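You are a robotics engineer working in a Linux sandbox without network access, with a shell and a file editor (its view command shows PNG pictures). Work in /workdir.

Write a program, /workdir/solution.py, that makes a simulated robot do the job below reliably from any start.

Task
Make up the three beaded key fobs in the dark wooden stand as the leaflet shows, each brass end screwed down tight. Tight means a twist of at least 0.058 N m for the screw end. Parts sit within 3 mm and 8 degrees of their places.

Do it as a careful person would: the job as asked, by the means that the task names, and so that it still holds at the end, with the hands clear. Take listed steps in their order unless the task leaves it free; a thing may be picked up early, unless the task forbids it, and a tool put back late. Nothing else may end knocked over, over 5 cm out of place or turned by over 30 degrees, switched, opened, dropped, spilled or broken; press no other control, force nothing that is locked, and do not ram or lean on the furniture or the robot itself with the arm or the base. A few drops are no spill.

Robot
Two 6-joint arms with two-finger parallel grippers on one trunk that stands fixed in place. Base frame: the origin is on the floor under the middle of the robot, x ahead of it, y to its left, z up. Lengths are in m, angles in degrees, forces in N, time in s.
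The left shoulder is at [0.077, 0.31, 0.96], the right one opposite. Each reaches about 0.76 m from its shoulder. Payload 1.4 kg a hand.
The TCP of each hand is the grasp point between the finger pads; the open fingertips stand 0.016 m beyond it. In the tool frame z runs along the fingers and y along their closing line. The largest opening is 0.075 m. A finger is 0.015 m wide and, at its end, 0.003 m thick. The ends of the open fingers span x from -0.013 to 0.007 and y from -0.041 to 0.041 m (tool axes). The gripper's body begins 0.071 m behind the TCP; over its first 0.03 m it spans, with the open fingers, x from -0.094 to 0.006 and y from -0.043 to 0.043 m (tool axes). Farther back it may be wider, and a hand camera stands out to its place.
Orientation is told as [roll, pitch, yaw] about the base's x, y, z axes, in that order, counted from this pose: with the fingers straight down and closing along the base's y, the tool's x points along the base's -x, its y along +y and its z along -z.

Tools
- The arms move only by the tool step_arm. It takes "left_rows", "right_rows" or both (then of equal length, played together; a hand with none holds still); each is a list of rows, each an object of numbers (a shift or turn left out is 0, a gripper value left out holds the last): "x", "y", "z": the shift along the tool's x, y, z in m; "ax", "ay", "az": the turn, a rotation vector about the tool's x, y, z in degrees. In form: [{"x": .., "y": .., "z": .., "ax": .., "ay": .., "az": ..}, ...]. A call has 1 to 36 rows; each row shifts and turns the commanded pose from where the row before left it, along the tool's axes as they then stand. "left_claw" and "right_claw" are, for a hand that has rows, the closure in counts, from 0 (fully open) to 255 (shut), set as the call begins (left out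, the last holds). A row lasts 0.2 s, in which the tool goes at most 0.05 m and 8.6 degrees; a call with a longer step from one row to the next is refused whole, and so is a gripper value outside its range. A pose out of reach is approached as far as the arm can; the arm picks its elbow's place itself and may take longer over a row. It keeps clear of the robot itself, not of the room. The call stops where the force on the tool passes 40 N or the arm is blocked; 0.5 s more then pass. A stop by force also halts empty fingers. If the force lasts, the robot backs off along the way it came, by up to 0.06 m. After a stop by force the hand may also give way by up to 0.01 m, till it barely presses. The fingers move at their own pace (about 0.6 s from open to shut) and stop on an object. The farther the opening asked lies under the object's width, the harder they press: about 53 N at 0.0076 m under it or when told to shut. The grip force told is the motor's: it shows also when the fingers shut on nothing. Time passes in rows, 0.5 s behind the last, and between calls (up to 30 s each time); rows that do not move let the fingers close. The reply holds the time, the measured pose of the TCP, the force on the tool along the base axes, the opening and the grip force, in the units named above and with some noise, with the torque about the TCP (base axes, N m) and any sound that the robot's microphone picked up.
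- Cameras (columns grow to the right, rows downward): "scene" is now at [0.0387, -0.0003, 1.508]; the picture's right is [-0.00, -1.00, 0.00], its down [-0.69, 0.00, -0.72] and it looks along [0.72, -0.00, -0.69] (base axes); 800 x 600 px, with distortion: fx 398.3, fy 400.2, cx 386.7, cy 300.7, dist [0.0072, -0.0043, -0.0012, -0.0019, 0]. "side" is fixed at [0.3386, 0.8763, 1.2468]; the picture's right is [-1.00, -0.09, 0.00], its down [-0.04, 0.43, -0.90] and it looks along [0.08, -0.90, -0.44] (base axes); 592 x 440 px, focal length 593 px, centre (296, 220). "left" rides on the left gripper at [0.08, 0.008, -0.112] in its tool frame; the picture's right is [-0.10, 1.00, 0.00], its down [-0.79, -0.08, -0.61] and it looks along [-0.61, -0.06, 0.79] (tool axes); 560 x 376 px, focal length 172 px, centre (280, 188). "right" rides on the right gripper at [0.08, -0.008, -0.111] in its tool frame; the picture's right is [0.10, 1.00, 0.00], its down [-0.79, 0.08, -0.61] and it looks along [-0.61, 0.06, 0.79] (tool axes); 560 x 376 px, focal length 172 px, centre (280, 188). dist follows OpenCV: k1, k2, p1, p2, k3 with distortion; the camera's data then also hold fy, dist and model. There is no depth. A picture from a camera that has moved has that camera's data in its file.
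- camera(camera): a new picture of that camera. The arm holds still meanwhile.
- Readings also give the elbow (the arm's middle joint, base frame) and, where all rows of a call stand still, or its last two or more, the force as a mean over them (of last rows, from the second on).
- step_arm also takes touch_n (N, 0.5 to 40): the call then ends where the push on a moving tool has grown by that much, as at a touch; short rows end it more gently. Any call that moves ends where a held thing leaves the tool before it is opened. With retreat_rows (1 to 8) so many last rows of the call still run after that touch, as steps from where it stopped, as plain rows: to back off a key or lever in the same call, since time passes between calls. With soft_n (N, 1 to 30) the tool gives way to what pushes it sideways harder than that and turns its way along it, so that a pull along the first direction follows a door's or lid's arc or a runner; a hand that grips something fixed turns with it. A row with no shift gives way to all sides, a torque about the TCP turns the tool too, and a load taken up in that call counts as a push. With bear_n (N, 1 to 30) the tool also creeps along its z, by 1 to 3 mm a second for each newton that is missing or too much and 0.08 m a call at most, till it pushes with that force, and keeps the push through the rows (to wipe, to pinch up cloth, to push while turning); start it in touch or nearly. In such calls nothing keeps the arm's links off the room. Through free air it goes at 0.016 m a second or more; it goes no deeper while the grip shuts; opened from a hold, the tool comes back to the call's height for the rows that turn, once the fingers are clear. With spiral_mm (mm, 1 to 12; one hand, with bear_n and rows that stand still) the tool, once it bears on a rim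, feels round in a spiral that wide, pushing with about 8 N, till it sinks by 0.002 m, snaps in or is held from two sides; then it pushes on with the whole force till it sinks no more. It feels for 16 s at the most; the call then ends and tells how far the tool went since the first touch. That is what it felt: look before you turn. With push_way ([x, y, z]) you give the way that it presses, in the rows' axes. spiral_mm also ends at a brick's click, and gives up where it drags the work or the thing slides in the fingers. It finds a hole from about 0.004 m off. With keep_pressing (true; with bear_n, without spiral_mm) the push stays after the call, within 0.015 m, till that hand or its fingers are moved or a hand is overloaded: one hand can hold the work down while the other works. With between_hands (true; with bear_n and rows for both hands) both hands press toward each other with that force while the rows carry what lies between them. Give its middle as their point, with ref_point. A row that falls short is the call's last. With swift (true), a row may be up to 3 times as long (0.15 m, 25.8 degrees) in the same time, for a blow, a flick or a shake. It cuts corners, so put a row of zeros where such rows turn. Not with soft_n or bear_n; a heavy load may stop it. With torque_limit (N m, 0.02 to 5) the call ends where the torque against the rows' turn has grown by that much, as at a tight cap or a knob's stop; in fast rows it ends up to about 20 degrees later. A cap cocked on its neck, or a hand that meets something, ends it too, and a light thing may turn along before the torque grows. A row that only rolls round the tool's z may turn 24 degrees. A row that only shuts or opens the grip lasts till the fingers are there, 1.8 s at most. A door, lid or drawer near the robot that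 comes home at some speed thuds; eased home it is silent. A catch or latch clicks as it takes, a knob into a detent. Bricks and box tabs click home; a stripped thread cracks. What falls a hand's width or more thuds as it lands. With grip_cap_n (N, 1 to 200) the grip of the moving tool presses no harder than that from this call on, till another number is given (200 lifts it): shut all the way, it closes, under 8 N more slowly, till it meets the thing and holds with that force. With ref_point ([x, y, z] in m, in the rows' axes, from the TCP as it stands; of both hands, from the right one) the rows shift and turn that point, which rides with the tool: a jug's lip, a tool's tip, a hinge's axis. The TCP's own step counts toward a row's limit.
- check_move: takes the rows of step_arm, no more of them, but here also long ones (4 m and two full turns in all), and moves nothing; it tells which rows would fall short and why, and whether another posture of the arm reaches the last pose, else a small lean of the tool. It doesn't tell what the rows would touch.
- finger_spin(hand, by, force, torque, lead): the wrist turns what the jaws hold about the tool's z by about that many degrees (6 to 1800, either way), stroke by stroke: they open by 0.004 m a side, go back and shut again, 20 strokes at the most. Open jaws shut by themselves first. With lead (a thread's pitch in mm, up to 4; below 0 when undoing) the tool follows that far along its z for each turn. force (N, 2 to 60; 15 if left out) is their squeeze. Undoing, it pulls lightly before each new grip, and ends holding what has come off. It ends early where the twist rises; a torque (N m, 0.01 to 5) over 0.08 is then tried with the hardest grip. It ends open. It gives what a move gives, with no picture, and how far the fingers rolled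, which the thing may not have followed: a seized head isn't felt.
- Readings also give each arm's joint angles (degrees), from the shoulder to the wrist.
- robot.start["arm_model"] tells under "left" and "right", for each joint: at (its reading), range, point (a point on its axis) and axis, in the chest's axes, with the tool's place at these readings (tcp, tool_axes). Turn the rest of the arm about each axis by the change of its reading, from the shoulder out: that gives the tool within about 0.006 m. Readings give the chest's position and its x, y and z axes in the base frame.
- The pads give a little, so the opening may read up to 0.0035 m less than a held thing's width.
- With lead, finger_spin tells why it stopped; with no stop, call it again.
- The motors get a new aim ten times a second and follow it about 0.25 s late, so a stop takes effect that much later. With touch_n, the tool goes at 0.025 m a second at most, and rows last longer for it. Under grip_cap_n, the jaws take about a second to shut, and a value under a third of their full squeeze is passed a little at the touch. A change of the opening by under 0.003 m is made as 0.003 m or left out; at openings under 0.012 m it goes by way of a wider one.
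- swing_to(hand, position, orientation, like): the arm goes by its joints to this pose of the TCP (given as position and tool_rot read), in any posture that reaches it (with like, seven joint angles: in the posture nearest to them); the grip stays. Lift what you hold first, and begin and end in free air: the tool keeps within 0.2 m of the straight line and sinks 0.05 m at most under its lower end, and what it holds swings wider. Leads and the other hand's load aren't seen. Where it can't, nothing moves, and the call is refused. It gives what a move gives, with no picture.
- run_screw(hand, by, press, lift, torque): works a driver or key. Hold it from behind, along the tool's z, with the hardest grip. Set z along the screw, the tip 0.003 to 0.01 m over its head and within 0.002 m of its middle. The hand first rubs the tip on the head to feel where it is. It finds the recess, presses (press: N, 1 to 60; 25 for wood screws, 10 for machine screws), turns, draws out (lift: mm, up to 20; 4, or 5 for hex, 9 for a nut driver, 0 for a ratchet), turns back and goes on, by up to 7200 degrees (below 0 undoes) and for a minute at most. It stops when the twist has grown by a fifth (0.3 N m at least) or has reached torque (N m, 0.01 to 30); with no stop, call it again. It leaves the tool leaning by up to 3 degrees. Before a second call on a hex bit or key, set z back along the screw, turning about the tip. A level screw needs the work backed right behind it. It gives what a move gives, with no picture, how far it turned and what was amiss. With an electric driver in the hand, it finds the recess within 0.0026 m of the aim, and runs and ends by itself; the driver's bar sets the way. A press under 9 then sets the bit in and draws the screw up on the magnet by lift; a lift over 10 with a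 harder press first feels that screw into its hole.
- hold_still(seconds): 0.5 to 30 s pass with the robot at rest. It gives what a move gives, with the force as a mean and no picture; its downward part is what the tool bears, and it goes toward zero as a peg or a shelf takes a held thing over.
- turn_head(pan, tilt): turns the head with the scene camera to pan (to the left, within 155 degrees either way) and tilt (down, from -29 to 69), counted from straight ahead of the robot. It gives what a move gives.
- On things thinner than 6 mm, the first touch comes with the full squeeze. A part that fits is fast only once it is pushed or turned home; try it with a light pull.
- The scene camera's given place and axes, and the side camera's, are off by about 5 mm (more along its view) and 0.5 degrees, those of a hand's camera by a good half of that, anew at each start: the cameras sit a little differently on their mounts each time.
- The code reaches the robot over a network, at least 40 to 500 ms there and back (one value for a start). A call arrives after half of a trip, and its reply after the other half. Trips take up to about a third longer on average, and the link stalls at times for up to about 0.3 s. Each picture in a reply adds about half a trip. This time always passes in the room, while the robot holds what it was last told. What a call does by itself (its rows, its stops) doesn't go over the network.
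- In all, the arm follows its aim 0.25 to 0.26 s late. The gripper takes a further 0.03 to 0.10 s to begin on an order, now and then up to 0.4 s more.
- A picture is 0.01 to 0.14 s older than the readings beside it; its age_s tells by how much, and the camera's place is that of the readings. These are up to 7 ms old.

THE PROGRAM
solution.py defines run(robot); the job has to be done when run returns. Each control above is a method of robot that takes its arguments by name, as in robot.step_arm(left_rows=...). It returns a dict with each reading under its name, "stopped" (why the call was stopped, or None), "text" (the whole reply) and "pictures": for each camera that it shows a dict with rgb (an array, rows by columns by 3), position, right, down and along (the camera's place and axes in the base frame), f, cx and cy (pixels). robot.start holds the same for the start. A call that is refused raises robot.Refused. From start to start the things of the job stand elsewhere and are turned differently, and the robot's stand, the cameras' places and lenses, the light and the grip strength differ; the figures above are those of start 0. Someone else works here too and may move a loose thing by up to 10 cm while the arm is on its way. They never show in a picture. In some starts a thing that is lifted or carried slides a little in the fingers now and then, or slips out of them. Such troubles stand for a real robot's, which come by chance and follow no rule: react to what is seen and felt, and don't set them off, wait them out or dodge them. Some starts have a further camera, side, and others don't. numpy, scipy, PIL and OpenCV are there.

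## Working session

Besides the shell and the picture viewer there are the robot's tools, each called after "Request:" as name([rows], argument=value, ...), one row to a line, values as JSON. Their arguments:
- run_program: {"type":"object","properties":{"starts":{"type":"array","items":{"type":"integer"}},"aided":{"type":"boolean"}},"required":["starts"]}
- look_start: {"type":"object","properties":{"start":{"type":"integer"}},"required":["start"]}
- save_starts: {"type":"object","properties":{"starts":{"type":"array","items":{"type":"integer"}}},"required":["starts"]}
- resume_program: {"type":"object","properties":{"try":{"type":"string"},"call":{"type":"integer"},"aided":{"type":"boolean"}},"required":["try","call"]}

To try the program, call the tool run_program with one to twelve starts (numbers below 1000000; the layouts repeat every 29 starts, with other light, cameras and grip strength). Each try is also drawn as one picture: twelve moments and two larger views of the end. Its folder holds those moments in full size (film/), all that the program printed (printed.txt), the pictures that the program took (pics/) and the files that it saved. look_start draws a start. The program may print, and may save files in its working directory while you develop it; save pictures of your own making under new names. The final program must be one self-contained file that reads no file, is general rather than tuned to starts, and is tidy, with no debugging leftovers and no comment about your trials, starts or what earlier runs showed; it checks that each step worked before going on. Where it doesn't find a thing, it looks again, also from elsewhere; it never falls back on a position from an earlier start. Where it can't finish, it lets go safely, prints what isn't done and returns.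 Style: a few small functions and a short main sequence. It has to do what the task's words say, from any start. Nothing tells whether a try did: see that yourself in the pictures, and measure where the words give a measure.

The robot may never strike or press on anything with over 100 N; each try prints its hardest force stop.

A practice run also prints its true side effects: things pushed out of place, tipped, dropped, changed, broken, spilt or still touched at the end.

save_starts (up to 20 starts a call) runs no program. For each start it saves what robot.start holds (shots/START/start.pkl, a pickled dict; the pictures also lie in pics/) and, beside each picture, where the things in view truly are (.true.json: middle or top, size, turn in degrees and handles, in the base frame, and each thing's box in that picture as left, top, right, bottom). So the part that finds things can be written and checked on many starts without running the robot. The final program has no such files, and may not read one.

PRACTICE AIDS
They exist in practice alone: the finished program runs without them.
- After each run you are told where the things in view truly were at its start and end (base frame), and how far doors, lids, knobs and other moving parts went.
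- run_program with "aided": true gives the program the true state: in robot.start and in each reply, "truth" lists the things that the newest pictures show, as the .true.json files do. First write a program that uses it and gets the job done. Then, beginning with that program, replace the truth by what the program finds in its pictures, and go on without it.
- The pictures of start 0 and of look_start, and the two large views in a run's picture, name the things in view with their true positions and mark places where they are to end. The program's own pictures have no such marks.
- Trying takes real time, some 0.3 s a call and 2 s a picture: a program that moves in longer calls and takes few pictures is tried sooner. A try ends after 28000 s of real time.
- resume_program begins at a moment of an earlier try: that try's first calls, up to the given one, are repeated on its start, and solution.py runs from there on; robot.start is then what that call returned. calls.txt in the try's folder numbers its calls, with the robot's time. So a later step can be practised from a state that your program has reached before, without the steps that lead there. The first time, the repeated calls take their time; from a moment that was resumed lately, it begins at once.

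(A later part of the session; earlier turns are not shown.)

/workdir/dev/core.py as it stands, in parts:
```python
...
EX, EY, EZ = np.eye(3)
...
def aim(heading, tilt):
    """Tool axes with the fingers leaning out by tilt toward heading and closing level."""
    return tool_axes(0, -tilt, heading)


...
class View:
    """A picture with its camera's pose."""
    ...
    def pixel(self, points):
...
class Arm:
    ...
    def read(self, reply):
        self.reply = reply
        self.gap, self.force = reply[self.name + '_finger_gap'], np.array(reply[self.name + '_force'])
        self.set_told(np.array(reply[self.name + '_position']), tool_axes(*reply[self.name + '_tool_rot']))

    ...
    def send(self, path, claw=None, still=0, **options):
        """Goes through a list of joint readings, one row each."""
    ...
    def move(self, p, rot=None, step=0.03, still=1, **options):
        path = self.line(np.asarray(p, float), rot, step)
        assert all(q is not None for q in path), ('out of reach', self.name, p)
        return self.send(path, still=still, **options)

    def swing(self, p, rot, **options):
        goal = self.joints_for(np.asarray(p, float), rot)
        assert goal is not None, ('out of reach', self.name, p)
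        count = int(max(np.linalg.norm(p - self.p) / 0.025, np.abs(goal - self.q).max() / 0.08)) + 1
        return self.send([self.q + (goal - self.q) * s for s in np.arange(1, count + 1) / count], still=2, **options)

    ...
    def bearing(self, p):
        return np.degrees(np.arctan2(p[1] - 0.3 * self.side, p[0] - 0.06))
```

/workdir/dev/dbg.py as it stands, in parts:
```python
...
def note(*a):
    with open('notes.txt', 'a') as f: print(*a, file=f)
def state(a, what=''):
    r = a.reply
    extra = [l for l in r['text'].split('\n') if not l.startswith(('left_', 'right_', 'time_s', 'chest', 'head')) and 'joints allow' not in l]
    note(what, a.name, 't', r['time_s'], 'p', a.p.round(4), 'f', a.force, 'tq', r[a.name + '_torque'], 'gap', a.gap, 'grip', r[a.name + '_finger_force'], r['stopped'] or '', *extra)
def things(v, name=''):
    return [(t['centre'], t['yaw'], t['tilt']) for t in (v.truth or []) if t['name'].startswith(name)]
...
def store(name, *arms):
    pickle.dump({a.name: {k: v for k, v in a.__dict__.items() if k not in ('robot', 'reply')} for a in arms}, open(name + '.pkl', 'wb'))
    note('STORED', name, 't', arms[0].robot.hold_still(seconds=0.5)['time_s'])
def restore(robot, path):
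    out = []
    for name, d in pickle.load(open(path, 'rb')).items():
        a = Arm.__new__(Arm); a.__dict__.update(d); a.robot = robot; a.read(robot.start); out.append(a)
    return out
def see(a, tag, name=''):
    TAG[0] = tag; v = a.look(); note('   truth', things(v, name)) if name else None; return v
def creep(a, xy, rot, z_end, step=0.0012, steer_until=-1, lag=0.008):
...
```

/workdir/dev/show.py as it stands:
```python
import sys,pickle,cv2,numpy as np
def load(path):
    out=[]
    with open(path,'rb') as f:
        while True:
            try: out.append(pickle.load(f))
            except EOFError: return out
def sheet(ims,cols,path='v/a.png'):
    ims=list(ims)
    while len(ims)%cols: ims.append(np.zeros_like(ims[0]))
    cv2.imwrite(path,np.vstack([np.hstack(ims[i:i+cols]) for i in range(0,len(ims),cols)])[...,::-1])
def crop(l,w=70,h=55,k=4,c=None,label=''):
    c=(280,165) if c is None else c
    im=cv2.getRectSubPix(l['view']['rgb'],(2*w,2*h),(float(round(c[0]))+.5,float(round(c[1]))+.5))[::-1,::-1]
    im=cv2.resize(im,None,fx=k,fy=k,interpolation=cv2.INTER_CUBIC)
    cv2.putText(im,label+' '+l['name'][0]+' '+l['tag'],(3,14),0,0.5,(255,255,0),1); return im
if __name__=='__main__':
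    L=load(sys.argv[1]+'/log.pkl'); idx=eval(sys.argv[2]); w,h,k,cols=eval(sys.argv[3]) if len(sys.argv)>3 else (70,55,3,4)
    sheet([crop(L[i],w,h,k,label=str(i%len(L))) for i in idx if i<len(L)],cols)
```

```bash
cd /workdir; cat runs/011_start0/notes.txt | cut -c1-230 | sed 's/, (\[0.47.*//' | grep -v '^look'
```

```text
===== -1 0.5
   truth [([0.599, 0.085, 0.822], -90.0, 0)
[[-1.2 -1.2  2.4  1.4 -0.5 -1.  -0.3 -1.2 -0.3  0.5 -0.1  0.4 -0.3 -0.6 -0.2 -0.4  0.2 -0.   0.3  0.5  0.3  0.4]
 [ 0.7  0.7 -1.7 -1.1  0.   0.2  0.4  0.  -0.2 -0.5  0.   0.5  0.1  0.1 -0.5 -1.3 -1.5 -1.4 -1.4 -1.2 -1.1 -1.2]
 [18.  17.9 22.6 21.2 18.5 16.7 14.8 10.8 12.9 11.  10.5  7.1  6.2  3.7  4.4  4.9  4.5  4.4  3.8  3.7  2.5  2.7]
 [-0.9 -0.2 -0.6  0.5  0.2 -0.3  0.   0.  -0.1  0.4  0.2 -1.3  0.2  0.   0.2 -1.   1.1  0.1  1.   1.1  1.1  1.8]]
down False left t 108.2 p [0.5994 0.0841 0.8277] f [-0.5  0.3  1.8] tq [0.13, 0.13, -0.02] gap 0.0029 grip 28.4 
   truth [([0.6, 0.084, 0.807], -90.0, 0)
up left t 110.7 p [0.599  0.0851 0.8294] f [-0.4  0.1  0.1] tq [0.02, -0.07, 0.01] gap 0.0029 grip 28.5 
===== 0 0.5
   truth [([0.599, 0.084, 0.822], -90.0, 1)
[[-1.4 -0.   0.2  0.4  0.2  0.3 -0.6 -0.8  1.  -0.6 -1.1 -0.1  0.2  0.3 -0.1 -0.6 -0.6 -0.5 -0.8 -0.7 -0.6 -0.7 -0.3]
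 [-0.7 -0.3 -0.4 -0.5  0.5  0.  -0.5 -0.5 -1.  -0.4 -0.6 -0.9 -0.3 -0.4  1.  -0.1 -0.4 -0.4 -0.8 -1.  -1.1 -0.6 -0.3]
 [19.5 20.4 20.8 20.5 19.5 19.6 16.5 16.3 15.1 12.1 11.9 11.1 10.6  9.5  6.6  4.5  4.9  3.2  2.8  2.9  3.   2.2  2.5]
 [ 0.6 -0.8 -0.2  0.1  0.2 -1.   0.4  0.2  0.5  0.4  0.4  0.6  0.1  0.3 -0.2  1.3  0.7  2.4  1.2  0.1  2.   0.6  0.5]]
down False left t 132.9 p [0.5997 0.085  0.8275] f [-2.9  2.9  0.5] tq [-0.04, 0.02, 0.02] gap 0.0029 grip 28.6 
   truth [([0.601, 0.084, 0.807], -91.0, 0)
up left t 135.4 p [0.5998 0.0846 0.8316] f [ 1.6 -0.7 -1.3] tq [-0.05, -0.01, 0.03] gap 0.0029 grip 28.2 
===== -2 0.5
   truth [([0.597, 0.085, 0.823], -91.0, 1)
[[ 0.  -0.5 -0.8  1.4  0.3  0.7  0.1  0.1 -0.1  0.  -1.1 -1.4  0.3  0.2  0.4  0.4  0.3  0.6  0.6  1.   1.   0.9  1. ]
 [ 0.2  0.2 -0.5 -1.3  0.3  0.2  0.2 -0.4 -0.3 -0.4 -0.7 -0.8 -0.6 -0.6 -0.1  0.1  0.  -0.2 -0.5 -0.4 -0.6 -0.6 -0.7]
 [20.4 19.  18.4 20.1 18.  17.9 15.9 14.8 14.9 13.4 10.8  9.6  6.4  6.4  6.2  6.4  5.8  4.7  2.9  2.7  3.   2.6  2.8]
 [-0.3  0.5 -0.6  0.6 -1.   0.7 -0.9 -0.1  1.1  1.  -0.1 -0.2 -0.3  1.5  1.   0.3  0.6 -0.5  1.4  0.2  1.9  1.7  1.9]]
down False left t 157.1 p [0.599  0.0846 0.8278] f [0.1 0.3 1.9] tq [0.02, 0.11, 0.05] gap 0.0029 grip 28.7 
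   truth [([0.6, 0.084, 0.807], -91.0, 0)
up left t 159.7 p [0.5986 0.0854 0.833 ] f [ 0.7 -0.5 -0.4] tq [-0.04, 0.02, 0.0] gap 0.0029 grip 28.2 
===== 1 0.5
   truth [([0.6, 0.084, 0.819], -91.0, 1)
[[-1.7  0.3  0.8  0.6  0.2 -1.  -0.9 -0.2  0.6  0.8 -0.6 -0.6 -0.6 -0.8 -1.4 -1.2 -1.1 -1.  -1.  -1.1]
 [-0.3  0.4 -0.1  0.2  0.2 -1.4 -1.3 -0.9  0.5 -0.1  0.4 -0.4 -0.8 -0.7 -0.5 -0.3 -0.8 -0.2 -0.  -0.3]
 [14.1 13.9 15.3 16.1 14.9 11.3 10.7 10.1 10.3  9.9  7.1  6.9  6.9  5.6  3.5  3.4  3.3  2.4  2.7  2.7]
 [-0.4  0.1  0.5  0.9 -0.5 -1.   0.6  0.5  0.4  0.4  0.3  0.2  1.5  0.3 -0.1  1.7  2.   1.8  2.4  2.8]]
down False left t 178.7 p [0.5999 0.085  0.8277] f [ 0.5 -0.5  2.8] tq [0.15, 0.16, 0.04] gap 0.0029 grip 28.4 
   truth [([0.6, 0.084, 0.807], -95.0, 0)
up left t 181.3 p [0.5997 0.0852 0.8291] f [-1.3  0.4 -0.1] tq [-0.02, -0.06, 0.02] gap 0.0029 grip 28.3 
===== -3 0.5
   truth [([0.598, 0.085, 0.822], -95.0, 0)
[[-0.2  0.5  0.5  0.   0.3  0.5  0.3 -1.6 -1.2  1.   0.9  0.4 -0.2  0.2  0.   0.4  0.3 -0.4 -0.1]
 [ 0.5 -0.1 -0.1 -0.2 -0.2 -0.2 -0.3  0.4  0.3 -1.2 -0.2  0.3 -1.1 -0.3 -0.7  0.1  0.3  0.1  0.1]
 [18.7 20.2 19.9 19.3 18.8 18.3 17.5 13.6 13.4 13.3 12.5 11.2 10.6  7.3  7.   7.5  7.   6.6  6.6]
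 [-0.8 -0.6  0.4  0.4  1.6  1.1 -0.2 -0.1 -0.3  1.   0.4 -0.4 -0.5 -0.4 -0.4  0.7  1.4  0.   0.5]]
down False left t 199.6 p [0.5969 0.0854 0.8316] f [-2.3  1.5  0.5] tq [0.03, -0.02, 0.0] gap 0.0029 grip 28.7 
   truth [([0.597, 0.084, 0.811], -96.0, 1)
up left t 201.7 p [0.5962 0.0852 0.8355] f [-2.2  0.2  0. ] tq [0.01, 0.0, 0.0] gap 0.0029 grip 29.2 
===== -1 2.5
   truth [([0.597, 0.087, 0.817], -95.0, 1)
[[-1.1  0.1  0.2  0.4  1.   0.4  0.3  0.1  0.7  0.8 -0.2 -0.3 -0.4 -0.1  0.1  0.1  0.   0.4]
 [ 0.5  0.1  0.1  0.  -1.  -1.3  0.8  0.9  0.2  0.4  0.5  0.1 -0.  -0.1 -0.2 -0.2 -0.1 -0.6]
 [14.5 14.5 14.3 15.3 15.5 14.7 10.8 10.3  8.4  7.6  5.   4.9  5.1  5.1  4.3  4.1  3.9  3.7]
 [-0.8 -0.8 -0.8 -0.7 -0.5  0.4 -1.   0.  -0.1  0.6 -0.5 -0.1 -0.7 -0.4  1.1  0.7  0.2  0.2]]
down False left t 219.1 p [0.5994 0.0867 0.8287] f [ 3.3 -1.5  0.2] tq [0.04, 0.07, 0.04] gap 0.0029 grip 29.0 
   truth [([0.6, 0.086, 0.808], -95.0, 0)
up left t 221.6 p [0.599  0.0872 0.8321] f [-1.7  0.5 -0.3] tq [-0.02, -0.07, 0.04] gap 0.0029 grip 29.0 
===== -1 0.5
   truth [([0.597, 0.085, 0.82], -95.0, 1)
[[-0.1 -0.3  0.7 -1.1 -0.4 -0.4  0.4 -0.   0.1  0.  -0.1  0.2  0.6  0.2  0.2  0.6  0.5  0.2  0.1  0.4]
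 [-0.6  0.4 -0.6  0.2 -0.1 -0.1  0.  -0.4 -0.6 -0.3 -0.5 -0.  -0.1 -0.5 -0.5  0.2  0.2  0.4  0.2  0.2]
 [18.1 17.5 20.7 16.6 16.6 17.1 16.6 15.4 12.1  7.3  6.6  5.3  6.2  6.2  5.3  5.4  4.   3.5  3.3  3.5]
 [-0.1 -0.9  0.8 -0.2  0.3  0.3 -0.1  0.6 -0.3  0.  -0.6 -0.7 -0.1  1.1 -0.3 -1.1  1.3 -0.1  0.9  0.8]]
down False left t 240.8 p [0.5994 0.0855 0.8285] f [ 5.6 -3.   0.8] tq [0.07, 0.08, 0.05] gap 0.0029 grip 28.7 
   truth [([0.6, 0.084, 0.807], -95.0, 0)
up left t 243.3 p [0.5988 0.0854 0.8328] f [ 3.5 -1.1 -1. ] tq [-0.03, -0.03, 0.02] gap 0.0029 grip 28.7 
```

```bash
cd /workdir; export OMP_NUM_THREADS=1; cat > dev/e6.py <<'EOF'
def run(robot):
    L, R = restore(robot, '/workdir/runs/008_start0/over.pkl')
    slot = np.array([0.600, 0.0848, 0.767]); rot = aim(-25, 35); base = slot + [0, 0, 0.066]
    goal = base + [-0.001, 0.0008, 0]
    ok = creep(L, goal[:2], rot, base[2] - 0.008, steer_until=base[2] - 0.002, lag=0.009)
    state(L, 'down %s' % ok); see(L, 'down', 'bead bar'); see(R, 'obs')
    for i in range(10):
        L.move(L.p - [0, 0, 0.003]); state(L); see(L, 'push', 'bead bar')
        if L.force[2] > 14: break
    see(R, 'obs')
    store('pushed', L, R)
EOF
cat dev/core.py dev/dbg.py dev/e6.py > solution.py
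```

```text
(no output)
```

Request:
resume_program(try="008_start0", call=62, aided=true)

```text
start 0: the program ran to its end; ended at 119 s after 42 calls; force stops 0; side effects: fob bar is still touched; picture: runs/012_start0/film.png
truly, at the start (base frame, m): bead bar middle [0.472, 0.06, 0.789], turned -85.0 degrees; bead bar middle [0.476, 0.01, 0.789], turned -85.0 degrees; bead bar middle [0.481, -0.04, 0.789], turned -85.0 degrees; black disc bead middle [0.558, 0.319, 0.749], turned 65.0 degrees; orange barrel bead middle [0.449, -0.261, 0.751], turned 111.0 degrees; white disc bead middle [0.514, -0.285, 0.749], turned 111.0 degrees; orange barrel bead middle [0.469, -0.307, 0.751], turned 111.0 degrees; black disc bead middle [0.513, 0.336, 0.749], turned 65.0 degrees; blue barrel bead middle [0.494, -0.246, 0.751], turned 111.0 degrees; white barrel bead middle [0.536, 0.272, 0.751], turned 65.0 degrees; red barrel bead middle [0.494, 0.294, 0.751], turned 65.0 degrees; blue barrel bead middle [0.586, -0.204, 0.751], turned 111.0 degrees; green barrel bead middle [0.445, 0.312, 0.751], turned 65.0 degrees; yellow barrel bead middle [0.601, -0.254, 0.751], turned 111.0 degrees; brown barrel bead middle [0.605, 0.299, 0.751], turned 65.0 degrees; green barrel bead middle [0.537, -0.225, 0.751], turned 111.0 degrees
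truly, at the end (base frame, m): bead bar middle [0.601, 0.084, 0.793], turned -90.0 degrees; bead bar middle [0.475, 0.01, 0.789], turned -84.0 degrees; bead bar middle [0.48, -0.039, 0.789], turned -84.0 degrees; black disc bead middle [0.558, 0.319, 0.749], turned 65.0 degrees; orange barrel bead middle [0.449, -0.261, 0.751], turned 111.0 degrees; white disc bead middle [0.514, -0.285, 0.749], turned 111.0 degrees; orange barrel bead middle [0.469, -0.307, 0.751], turned 111.0 degrees; black disc bead middle [0.513, 0.336, 0.749], turned 65.0 degrees; blue barrel bead middle [0.494, -0.246, 0.751], turned 111.0 degrees; white barrel bead middle [0.536, 0.272, 0.751], turned 65.0 degrees; red barrel bead middle [0.494, 0.294, 0.751], turned 65.0 degrees; blue barrel bead middle [0.586, -0.204, 0.751], turned 111.0 degrees; green barrel bead middle [0.445, 0.312, 0.751], turned 65.0 degrees; yellow barrel bead middle [0.601, -0.254, 0.751], turned 111.0 degrees; brown barrel bead middle [0.605, 0.299, 0.751], turned 65.0 degrees; green barrel bead middle [0.537, -0.225, 0.751], turned 111.0 degrees
```

```bash
cd /workdir; cat runs/012_start0/notes.txt | cut -c1-230 | sed 's/, (\[0.47.*//'; python3 dev/show.py runs/012_start0 "[0,1,3,5,7,9,-2,-1]" "(55,70,4,4)"
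```

```text
[[ 0.4 -1.3  0.3  1.   0.6  0.1 -0.3  0.3 -0.5 -0.5  0.1  0.9  0.2  0.3 -0.4  0.  -0.1 -0.3]
 [-0.7 -0.  -0.3 -0.1  0.2  0.4 -0.1 -0.3 -0.   0.3 -0.4  0.4  0.8  0.6  0.3  0.1  0.2  0. ]
 [16.2 14.  14.6 16.1 15.1 12.8 11.8 12.4 10.4  6.8  6.6  6.2  4.6  4.8  3.   2.7  1.4 -2.6]
 [ 0.2 -0.3 -0.5 -0.6 -0.4 -0.3 -0.9 -0.6  0.3  0.3 -0.5  0.2 -0.1  1.3 -0.1 -0.6  0.2  0.5]]
down True left t 103.4 p [0.5987 0.0856 0.8224] f [0.8 0.  0.5] tq [-0.03, 0.02, -0.02] gap 0.0029 grip 27.7 
look left down share 0.80 [ 0.01 -0.06  0.07 -0.29 -0.03 -0.24]
   truth [([0.599, 0.085, 0.801], -90.0, 0)
look right obs share 0.71 [ 0.03 -0.17 -0.07 -0.45  0.17 -0.25]
 left t 105.1 p [0.599  0.0854 0.8216] f [ 0.1 -0.5 -0.2] tq [0.0, 0.02, -0.02] gap 0.0029 grip 28.4 
look left push share 0.81 [ 0.   -0.07  0.04 -0.07 -0.05 -0.13]
   truth [([0.6, 0.085, 0.801], -90.0, 1)
 left t 106.5 p [0.5991 0.0853 0.8202] f [ 0.2 -0.3  0.7] tq [-0.01, 0.04, -0.01] gap 0.0029 grip 28.2 
look left push share 0.80 [ 0.02 -0.06  0.04  0.03 -0.09  0.25]
   truth [([0.6, 0.084, 0.8], -90.0, 1)
 left t 107.9 p [0.5991 0.0853 0.8188] f [-0.5 -0.1  0.8] tq [-0.02, 0.05, 0.02] gap 0.0029 grip 28.5 
look left push share 0.80 [-0.   -0.06  0.03  0.06 -0.1   0.12]
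   truth [([0.6, 0.084, 0.798], -90.0, 1)
 left t 109.2 p [0.5989 0.0855 0.8142] f [-1.9  0.2  0.6] tq [0.07, 0.04, -0.03] gap 0.0029 grip 28.3 
look left push share 0.80 [ 0.01 -0.05  0.02 -0.02 -0.04 -0.05]
   truth [([0.599, 0.085, 0.793], -90.0, 1)
 left t 110.6 p [0.5991 0.0854 0.8139] f [-1.   0.9  1.1] tq [0.04, 0.09, 0.03] gap 0.0029 grip 27.9 
look left push share 0.80 [-0.   -0.05  0.02 -0.21 -0.02 -0.05]
   truth [([0.6, 0.084, 0.793], -90.0, 1)
 left t 112.0 p [0.599  0.0854 0.8137] f [0.  0.1 3. ] tq [0.1, 0.19, 0.03] gap 0.0029 grip 27.8 
look left push share 0.80 [-0.   -0.05  0.02 -0.21 -0.04  0.12]
   truth [([0.6, 0.084, 0.793], -90.0, 1)
 left t 113.3 p [0.5992 0.0852 0.8137] f [ 1.  -0.4  4.5] tq [0.05, 0.22, 0.04] gap 0.0029 grip 28.5 
look left push share 0.80 [-0.01 -0.06  0.03 -0.11 -0.02  0.35]
   truth [([0.6, 0.084, 0.793], -90.0, 0)
 left t 114.7 p [0.5995 0.0852 0.8139] f [ 0.8 -0.3  4.3] tq [0.12, 0.21, 0.05] gap 0.0029 grip 28.3 
look left push share 0.80 [-0.01 -0.07  0.05  0.   -0.06  0.28]
   truth [([0.6, 0.084, 0.793], -90.0, 0)
 left t 116.1 p [0.5999 0.0851 0.8139] f [ 2.3 -1.1  6.6] tq [0.12, 0.25, 0.04] gap 0.0029 grip 28.4 
look left push share 0.80 [ 0.01 -0.04  0.05 -0.02 -0.07  0.43]
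   truth [([0.601, 0.084, 0.793], -90.0, 0)
 left t 117.5 p [0.6002 0.085  0.8137] f [-0.8  1.   6.2] tq [0.11, 0.22, 0.01] gap 0.0029 grip 28.3 
look left push share 0.80 [ 0.01 -0.09  0.04 -0.28  0.06  0.6 ]
   truth [([0.601, 0.084, 0.793], -90.0, 0)
look right obs share 0.70 [ 0.01 -0.11 -0.07 -0.4  -0.08 -0.02]
STORED pushed t 119.2
```

View /workdir/v/a.png

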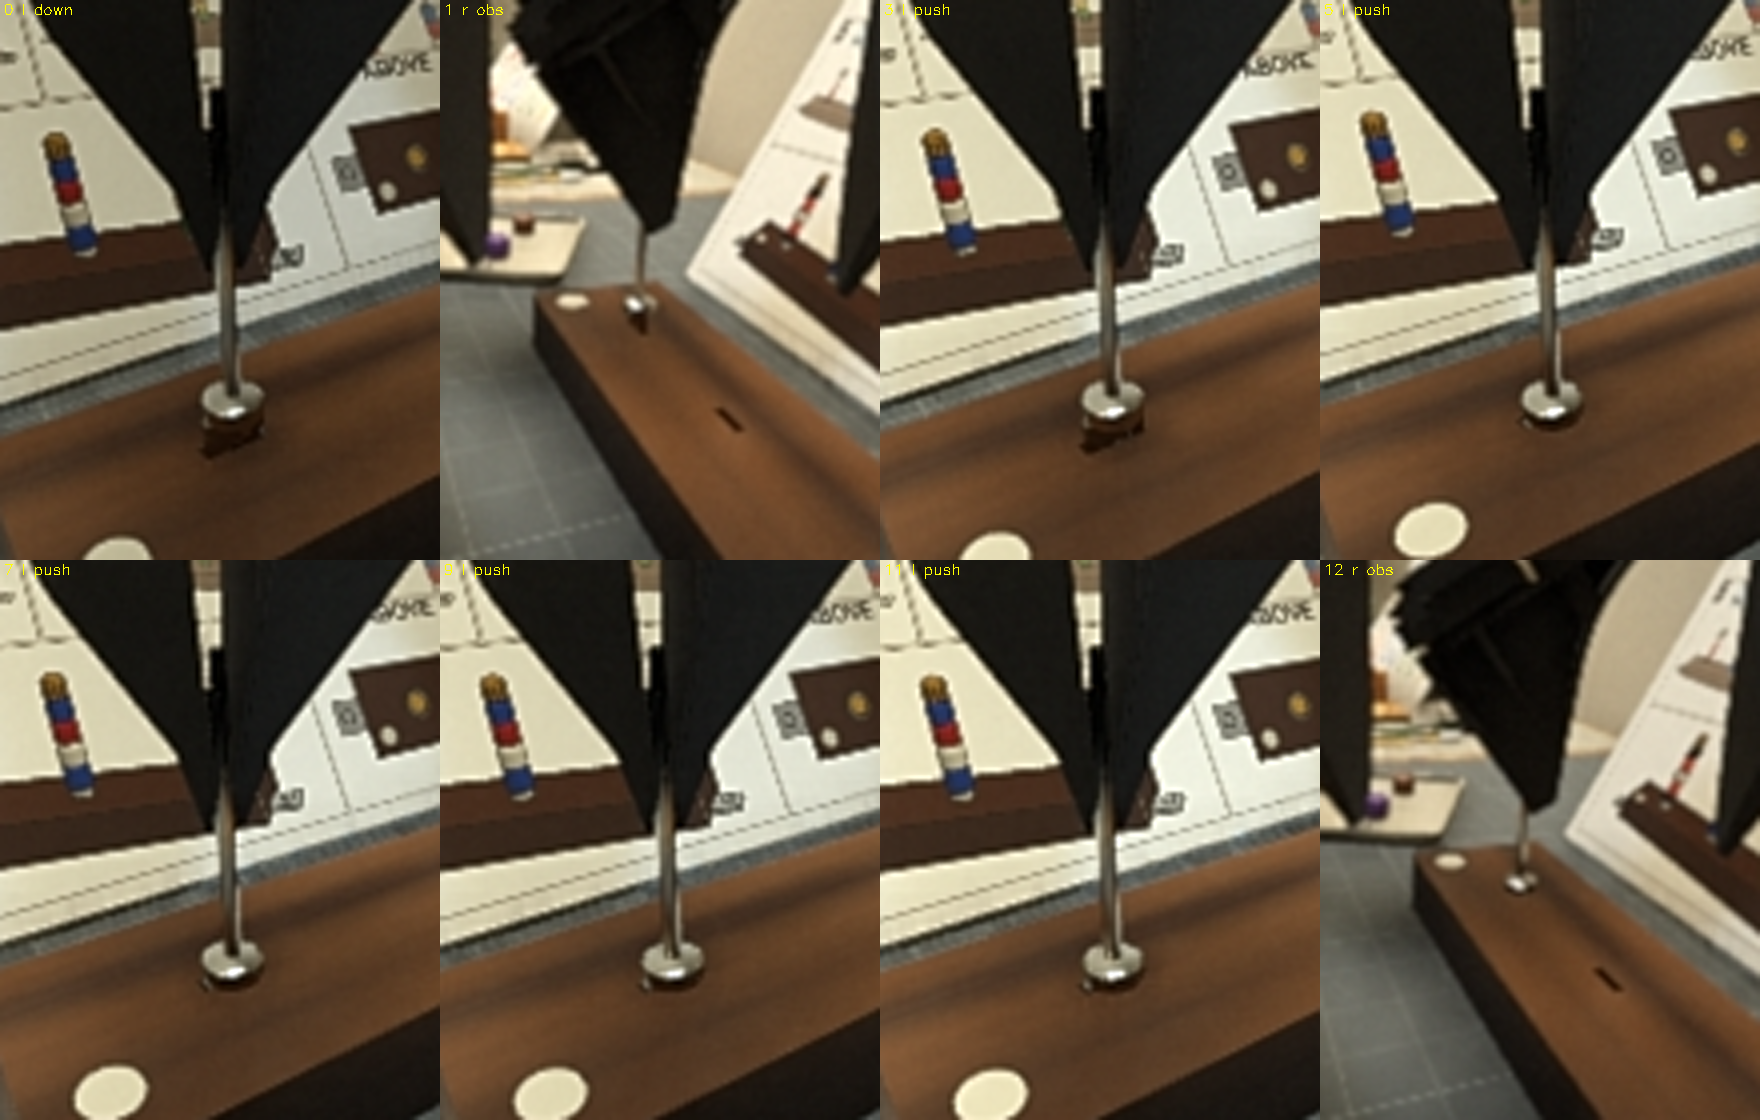

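```bash
cd /workdir; export OMP_NUM_THREADS=1; cat > dev/rect.py <<'EOF'
import sys; sys.path.insert(0,'dev')
from show import *
from core import *
np.set_printoptions(precision=4, suppress=True, linewidth=200)
def mk(l):
    v=View.__new__(View); v.__dict__.update(l['view']); return v
def rect(v,o,a,b,ra,rb,res=0.0001,grid=0.005,gain=1.0):
    A=np.arange(ra[0],ra[1],res); B=np.arange(rb[1],rb[0],-res)
    X=o+A[None,:,None]*a+B[:,None,None]*b; uv=v.pixel(X).astype(np.float32)
    im=cv2.remap(v.rgb,uv[...,0],uv[...,1],cv2.INTER_CUBIC); im=(255*(im/255.)**(1/gain)).astype(np.uint8)
    if grid:
      for x in np.arange(np.ceil(ra[0]/grid)*grid,ra[1],grid):
        for y in np.arange(np.ceil(rb[0]/grid)*grid,rb[1],grid):
            cv2.circle(im,(int(round((x-ra[0])/res)),int(round((rb[1]-y)/res))),1,(255,0,0) if abs(x)<1e-6 or abs(y)<1e-6 else (0,255,0),-1)
    return im
EOF
cat > v/b.py <<'EOF'
exec(open('dev/rect.py').read())
L=load('runs/012_start0/log.pkl'); M=load('runs/008_start0/log.pkl')
ims=[]
for own,obs in ((L[-2],L[-1]),(M[22],M[23]),(M[25],M[26])):
    p,R=own['view']['tool']; ims.append(rect(mk(obs),p-0.002*R[:,1]*np.sign(R[1,1]),-R[:,0],-R[:,2],(-.03,.03),(-.035,.035),gain=1.8))
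sheet(ims,3)
ims=[]
for own in (M[22],M[25]):
    p,R=own['view']['tool']; ims.append(rect(mk(own),p,-EY,EZ,(-.015,.015),(-.075,.03),0.00012,gain=1.3))
for own,c in ((M[18],[0.4505,0.033,0.762]),(M[22],[0.475,0.01,0.8]),(M[23],[0.48,-0.039,0.8])):
    v=mk(own); h=np.array(c)-v.at; h[2]=0; h/=np.linalg.norm(h); ims.append(rect(v,np.array(c),np.cross(h,EZ),EZ,(-.015,.015),(-.055,.05),0.00012,gain=1.3))
sheet(ims,5,'v/b.png')
EOF
python3 v/b.py; tail -3 runs/012_start0/calls.txt
```

```text
102 117.6 s camera
103 117.9 s camera
104 119.2 s hold_stillTraceback (most recent call last):
  File "/workdir/v/b.py", line 12, in <module>
    sheet(ims,5,'v/b.png')
    ~~~~~^^^^^^^^^^^^^^^^^
  File "/workdir/dev/show.py", line 11, in sheet
    cv2.imwrite(path,np.vstack([np.hstack(ims[i:i+cols]) for i in range(0,len(ims),cols)])[...,::-1])
                                ~~~~~~~~~^^^^^^^^^^^^^^^
    return _nx.concatenate(arrs, 1, dtype=dtype, casting=casting)
           ~~~~~~~~~~~~~~~^^^^^^^^^^^^^^^^^^^^^^^^^^^^^^^^^^^^^^^
ValueError: all the input array dimensions except for the concatenation axis must match exactly, but along dimension 0, the array at index 0 has size 875 and the array at index 2 has size 876
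```

View /workdir/v/a.png

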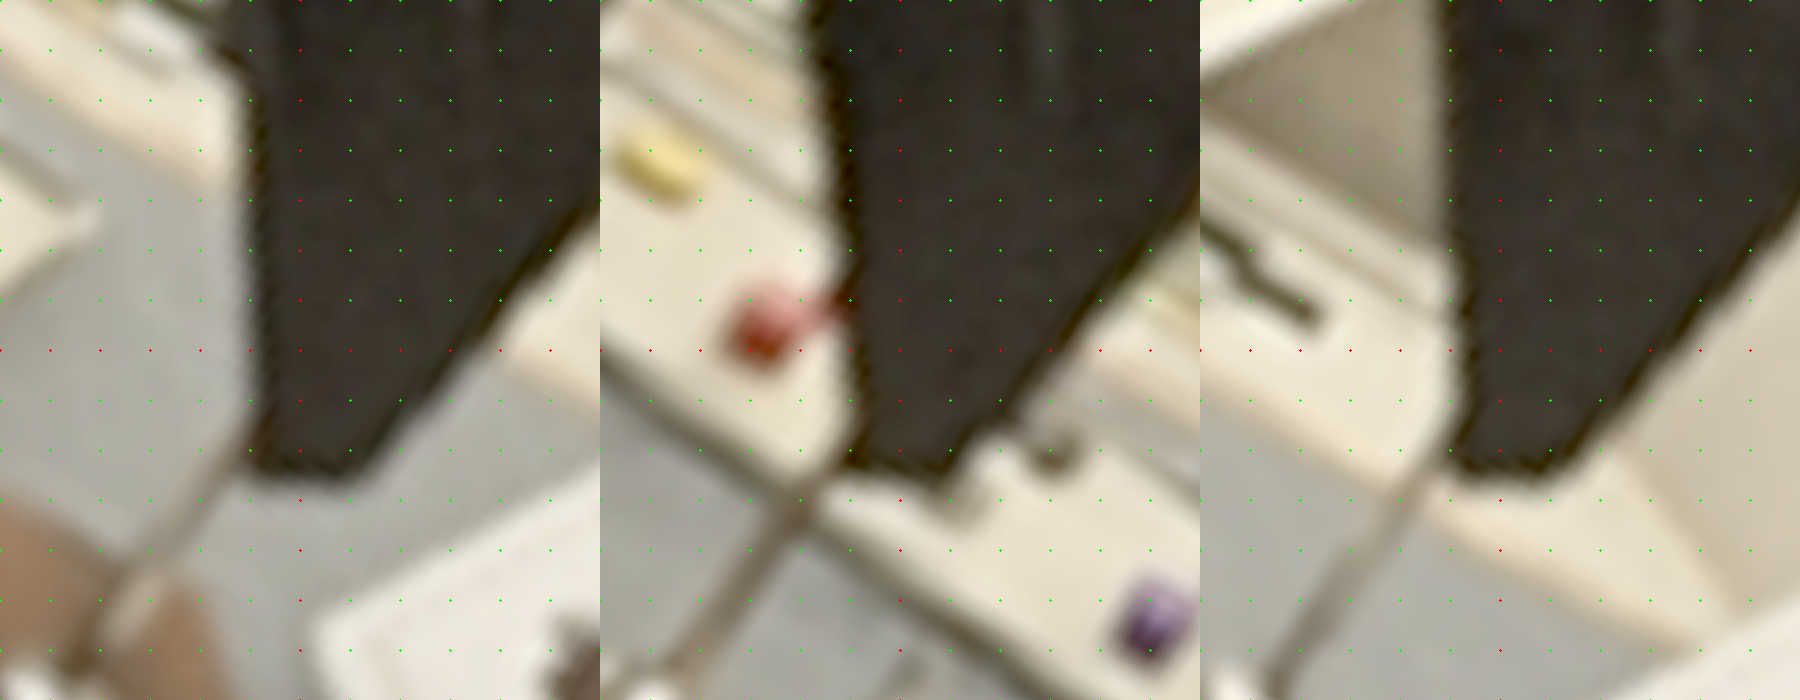

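View /workdir/v/b.png

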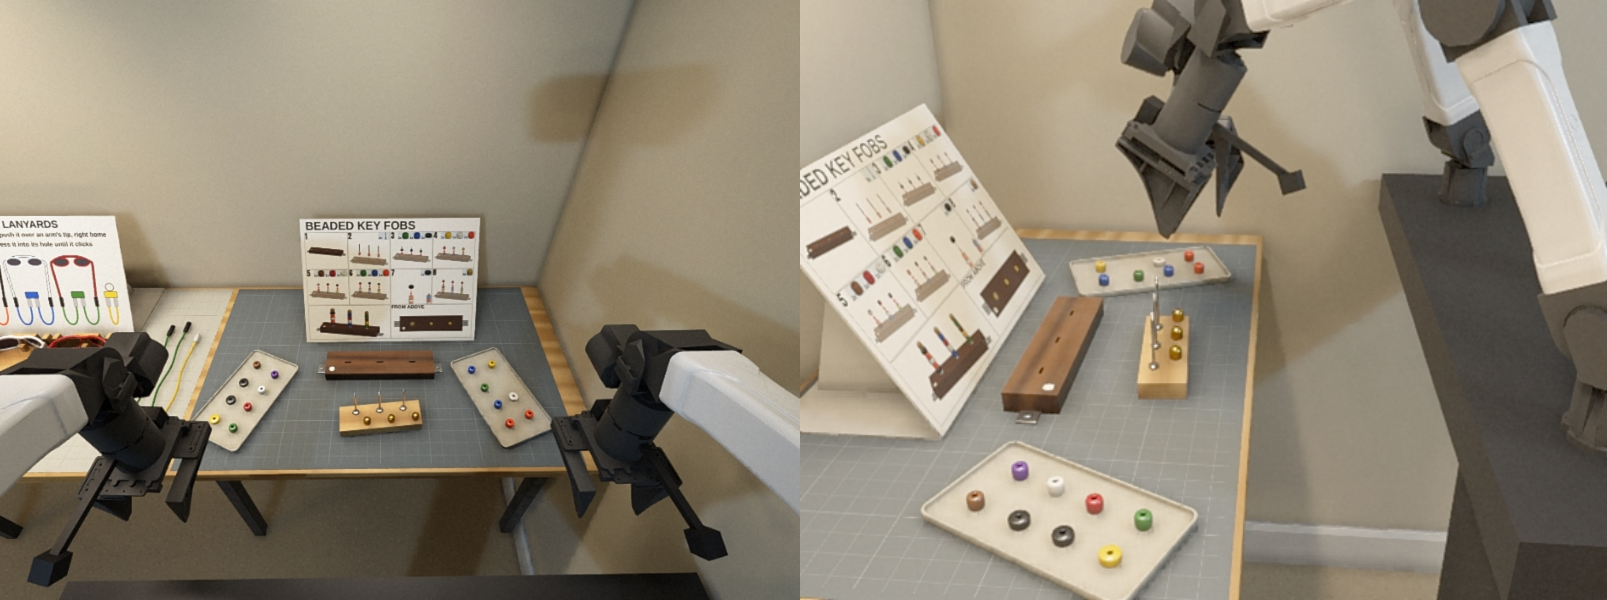

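```bash
cd /workdir; export OMP_NUM_THREADS=1; sed -i 's/(-.055,.05),0.00012/(-.075,.03),0.00012/; s/\[0.4505,0.033,0.762\]/[0.4505,0.04,0.8]/; s/0.01,0.8\]/0.01,0.82]/; s/-0.039,0.8\]/-0.039,0.82]/' v/b.py; python3 v/b.py
cat >> dev/dbg.py <<'EOF'
def tcp_for(point, rot, above=0.0045):
    ahead = rot[:, 2] * [1, 1, 0] - rot[:, 0] * [1, 1, 0]; ahead /= np.linalg.norm(ahead)
    return np.asarray(point) - above * EZ - 0.001 * ahead - rot @ [0.005, 0, 0.014]
EOF
cat > dev/e6.py <<'EOF'
def run(robot):
    L, R = restore(robot, '/workdir/runs/012_start0/pushed.pkl')
    L.move(L.p + [0, 0, 0.016], step=0.004); state(L, 'unload')
    L.send([], claw=150, still=3); L.move(L.p + [0, 0, 0.07], step=0.02); see(L, 'left', 'bead bar')
    bead = np.array([0.513, 0.336, 0.749]); rot = aim(L.bearing(bead), 35); goal = tcp_for(bead, rot, 0.003)
    L.swing(goal + [0, 0, 0.1], rot, claw=125); see(L, 'above', 'black'); L.move(goal + [0, 0, 0.012], rot, step=0.02); see(L, 'above', 'black')
    creep(L, goal[:2], rot, goal[2] + 0.0005, step=0.002); state(L, 'at'); see(L, 'at', 'black')
    L.send([], claw=255, still=6, grip_cap_n=20); state(L, 'closed'); v = see(L, 'closed', 'black')
    held = L.rot.T @ (bead - L.p); held[1] = 0; note('held', held)
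    L.move(L.p + [0, 0, 0.12], step=0.02); state(L, 'lifted'); see(L, 'lifted', 'black'); note(L.p + L.rot @ held)
    rod = np.array([0.6, 0.0846, 0.838]); rot = aim(-25, 35); base = rod + [0, 0, 0.005] - rot @ held
    L.swing(base + [0, 0, 0.03], rot); see(L, 'over', 'black'); note(L.p + L.rot @ held)
    L.held = held; store('bead', L, R)
    for dx, dy in [(0, 0), (1.2, 0), (-1.2, 0), (0, 1.2), (0, -1.2), (2.2, 0), (0, 2.2)]:
        goal = base + [dx / 1000, dy / 1000, 0]
        L.move(goal + [0, 0, 0.012], rot, step=0.005); note('=====', dx, dy); see(L, 'over')
        ok = creep(L, goal[:2], rot, base[2] - 0.006, step=0.0015, steer_until=base[2] - 0.001, lag=0.013)
        state(L, 'down %s' % ok); v = see(L, 'down', 'black'); note(things(v, 'bead bar')[0], L.p + L.rot @ held); see(R, 'obs')
        L.move(np.r_[L.p[:2], base[2] + 0.014], step=0.002); state(L, 'up')
EOF
cat dev/core.py dev/dbg.py dev/e6.py > solution.py
```

```text
(no output)
```

Request:
resume_program(try="012_start0", call=104, aided=true)

```text
start 0: the program ran to its end; ended at 303 s after 173 calls; force stops 0; side effects: fob bead a5 is still touched; picture: runs/013_start0/film.png
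truly, at the start (base frame, m): bead bar middle [0.472, 0.06, 0.789], turned -85.0 degrees; bead bar middle [0.476, 0.01, 0.789], turned -85.0 degrees; bead bar middle [0.481, -0.04, 0.789], turned -85.0 degrees; black disc bead middle [0.558, 0.319, 0.749], turned 65.0 degrees; orange barrel bead middle [0.449, -0.261, 0.751], turned 111.0 degrees; white disc bead middle [0.514, -0.285, 0.749], turned 111.0 degrees; orange barrel bead middle [0.469, -0.307, 0.751], turned 111.0 degrees; black disc bead middle [0.513, 0.336, 0.749], turned 65.0 degrees; blue barrel bead middle [0.494, -0.246, 0.751], turned 111.0 degrees; white barrel bead middle [0.536, 0.272, 0.751], turned 65.0 degrees; red barrel bead middle [0.494, 0.294, 0.751], turned 65.0 degrees; blue barrel bead middle [0.586, -0.204, 0.751], turned 111.0 degrees; green barrel bead middle [0.445, 0.312, 0.751], turned 65.0 degrees; yellow barrel bead middle [0.601, -0.254, 0.751], turned 111.0 degrees; brown barrel bead middle [0.605, 0.299, 0.751], turned 65.0 degrees; green barrel bead middle [0.537, -0.225, 0.751], turned 111.0 degrees
truly, at the end (base frame, m): bead bar middle [0.6, 0.085, 0.793], turned -90.0 degrees; bead bar middle [0.475, 0.01, 0.789], turned -84.0 degrees; bead bar middle [0.48, -0.039, 0.789], turned -84.0 degrees; black disc bead middle [0.558, 0.319, 0.749], turned 65.0 degrees; orange barrel bead middle [0.449, -0.261, 0.751], turned 111.0 degrees; white disc bead middle [0.514, -0.285, 0.749], turned 111.0 degrees; orange barrel bead middle [0.469, -0.307, 0.751], turned 111.0 degrees; black disc bead middle [0.599, 0.088, 0.844], turned 35.0 degrees; blue barrel bead middle [0.494, -0.246, 0.751], turned 111.0 degrees; white barrel bead middle [0.536, 0.273, 0.751],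 turned 65.0 degrees; red barrel bead middle [0.494, 0.294, 0.751], turned 65.0 degrees; blue barrel bead middle [0.586, -0.204, 0.751], turned 111.0 degrees; green barrel bead middle [0.445, 0.312, 0.751], turned 65.0 degrees; yellow barrel bead middle [0.601, -0.254, 0.751], turned 111.0 degrees; brown barrel bead middle [0.605, 0.3, 0.751], turned 65.0 degrees; green barrel bead middle [0.537, -0.225, 0.751], turned 111.0 degrees
```

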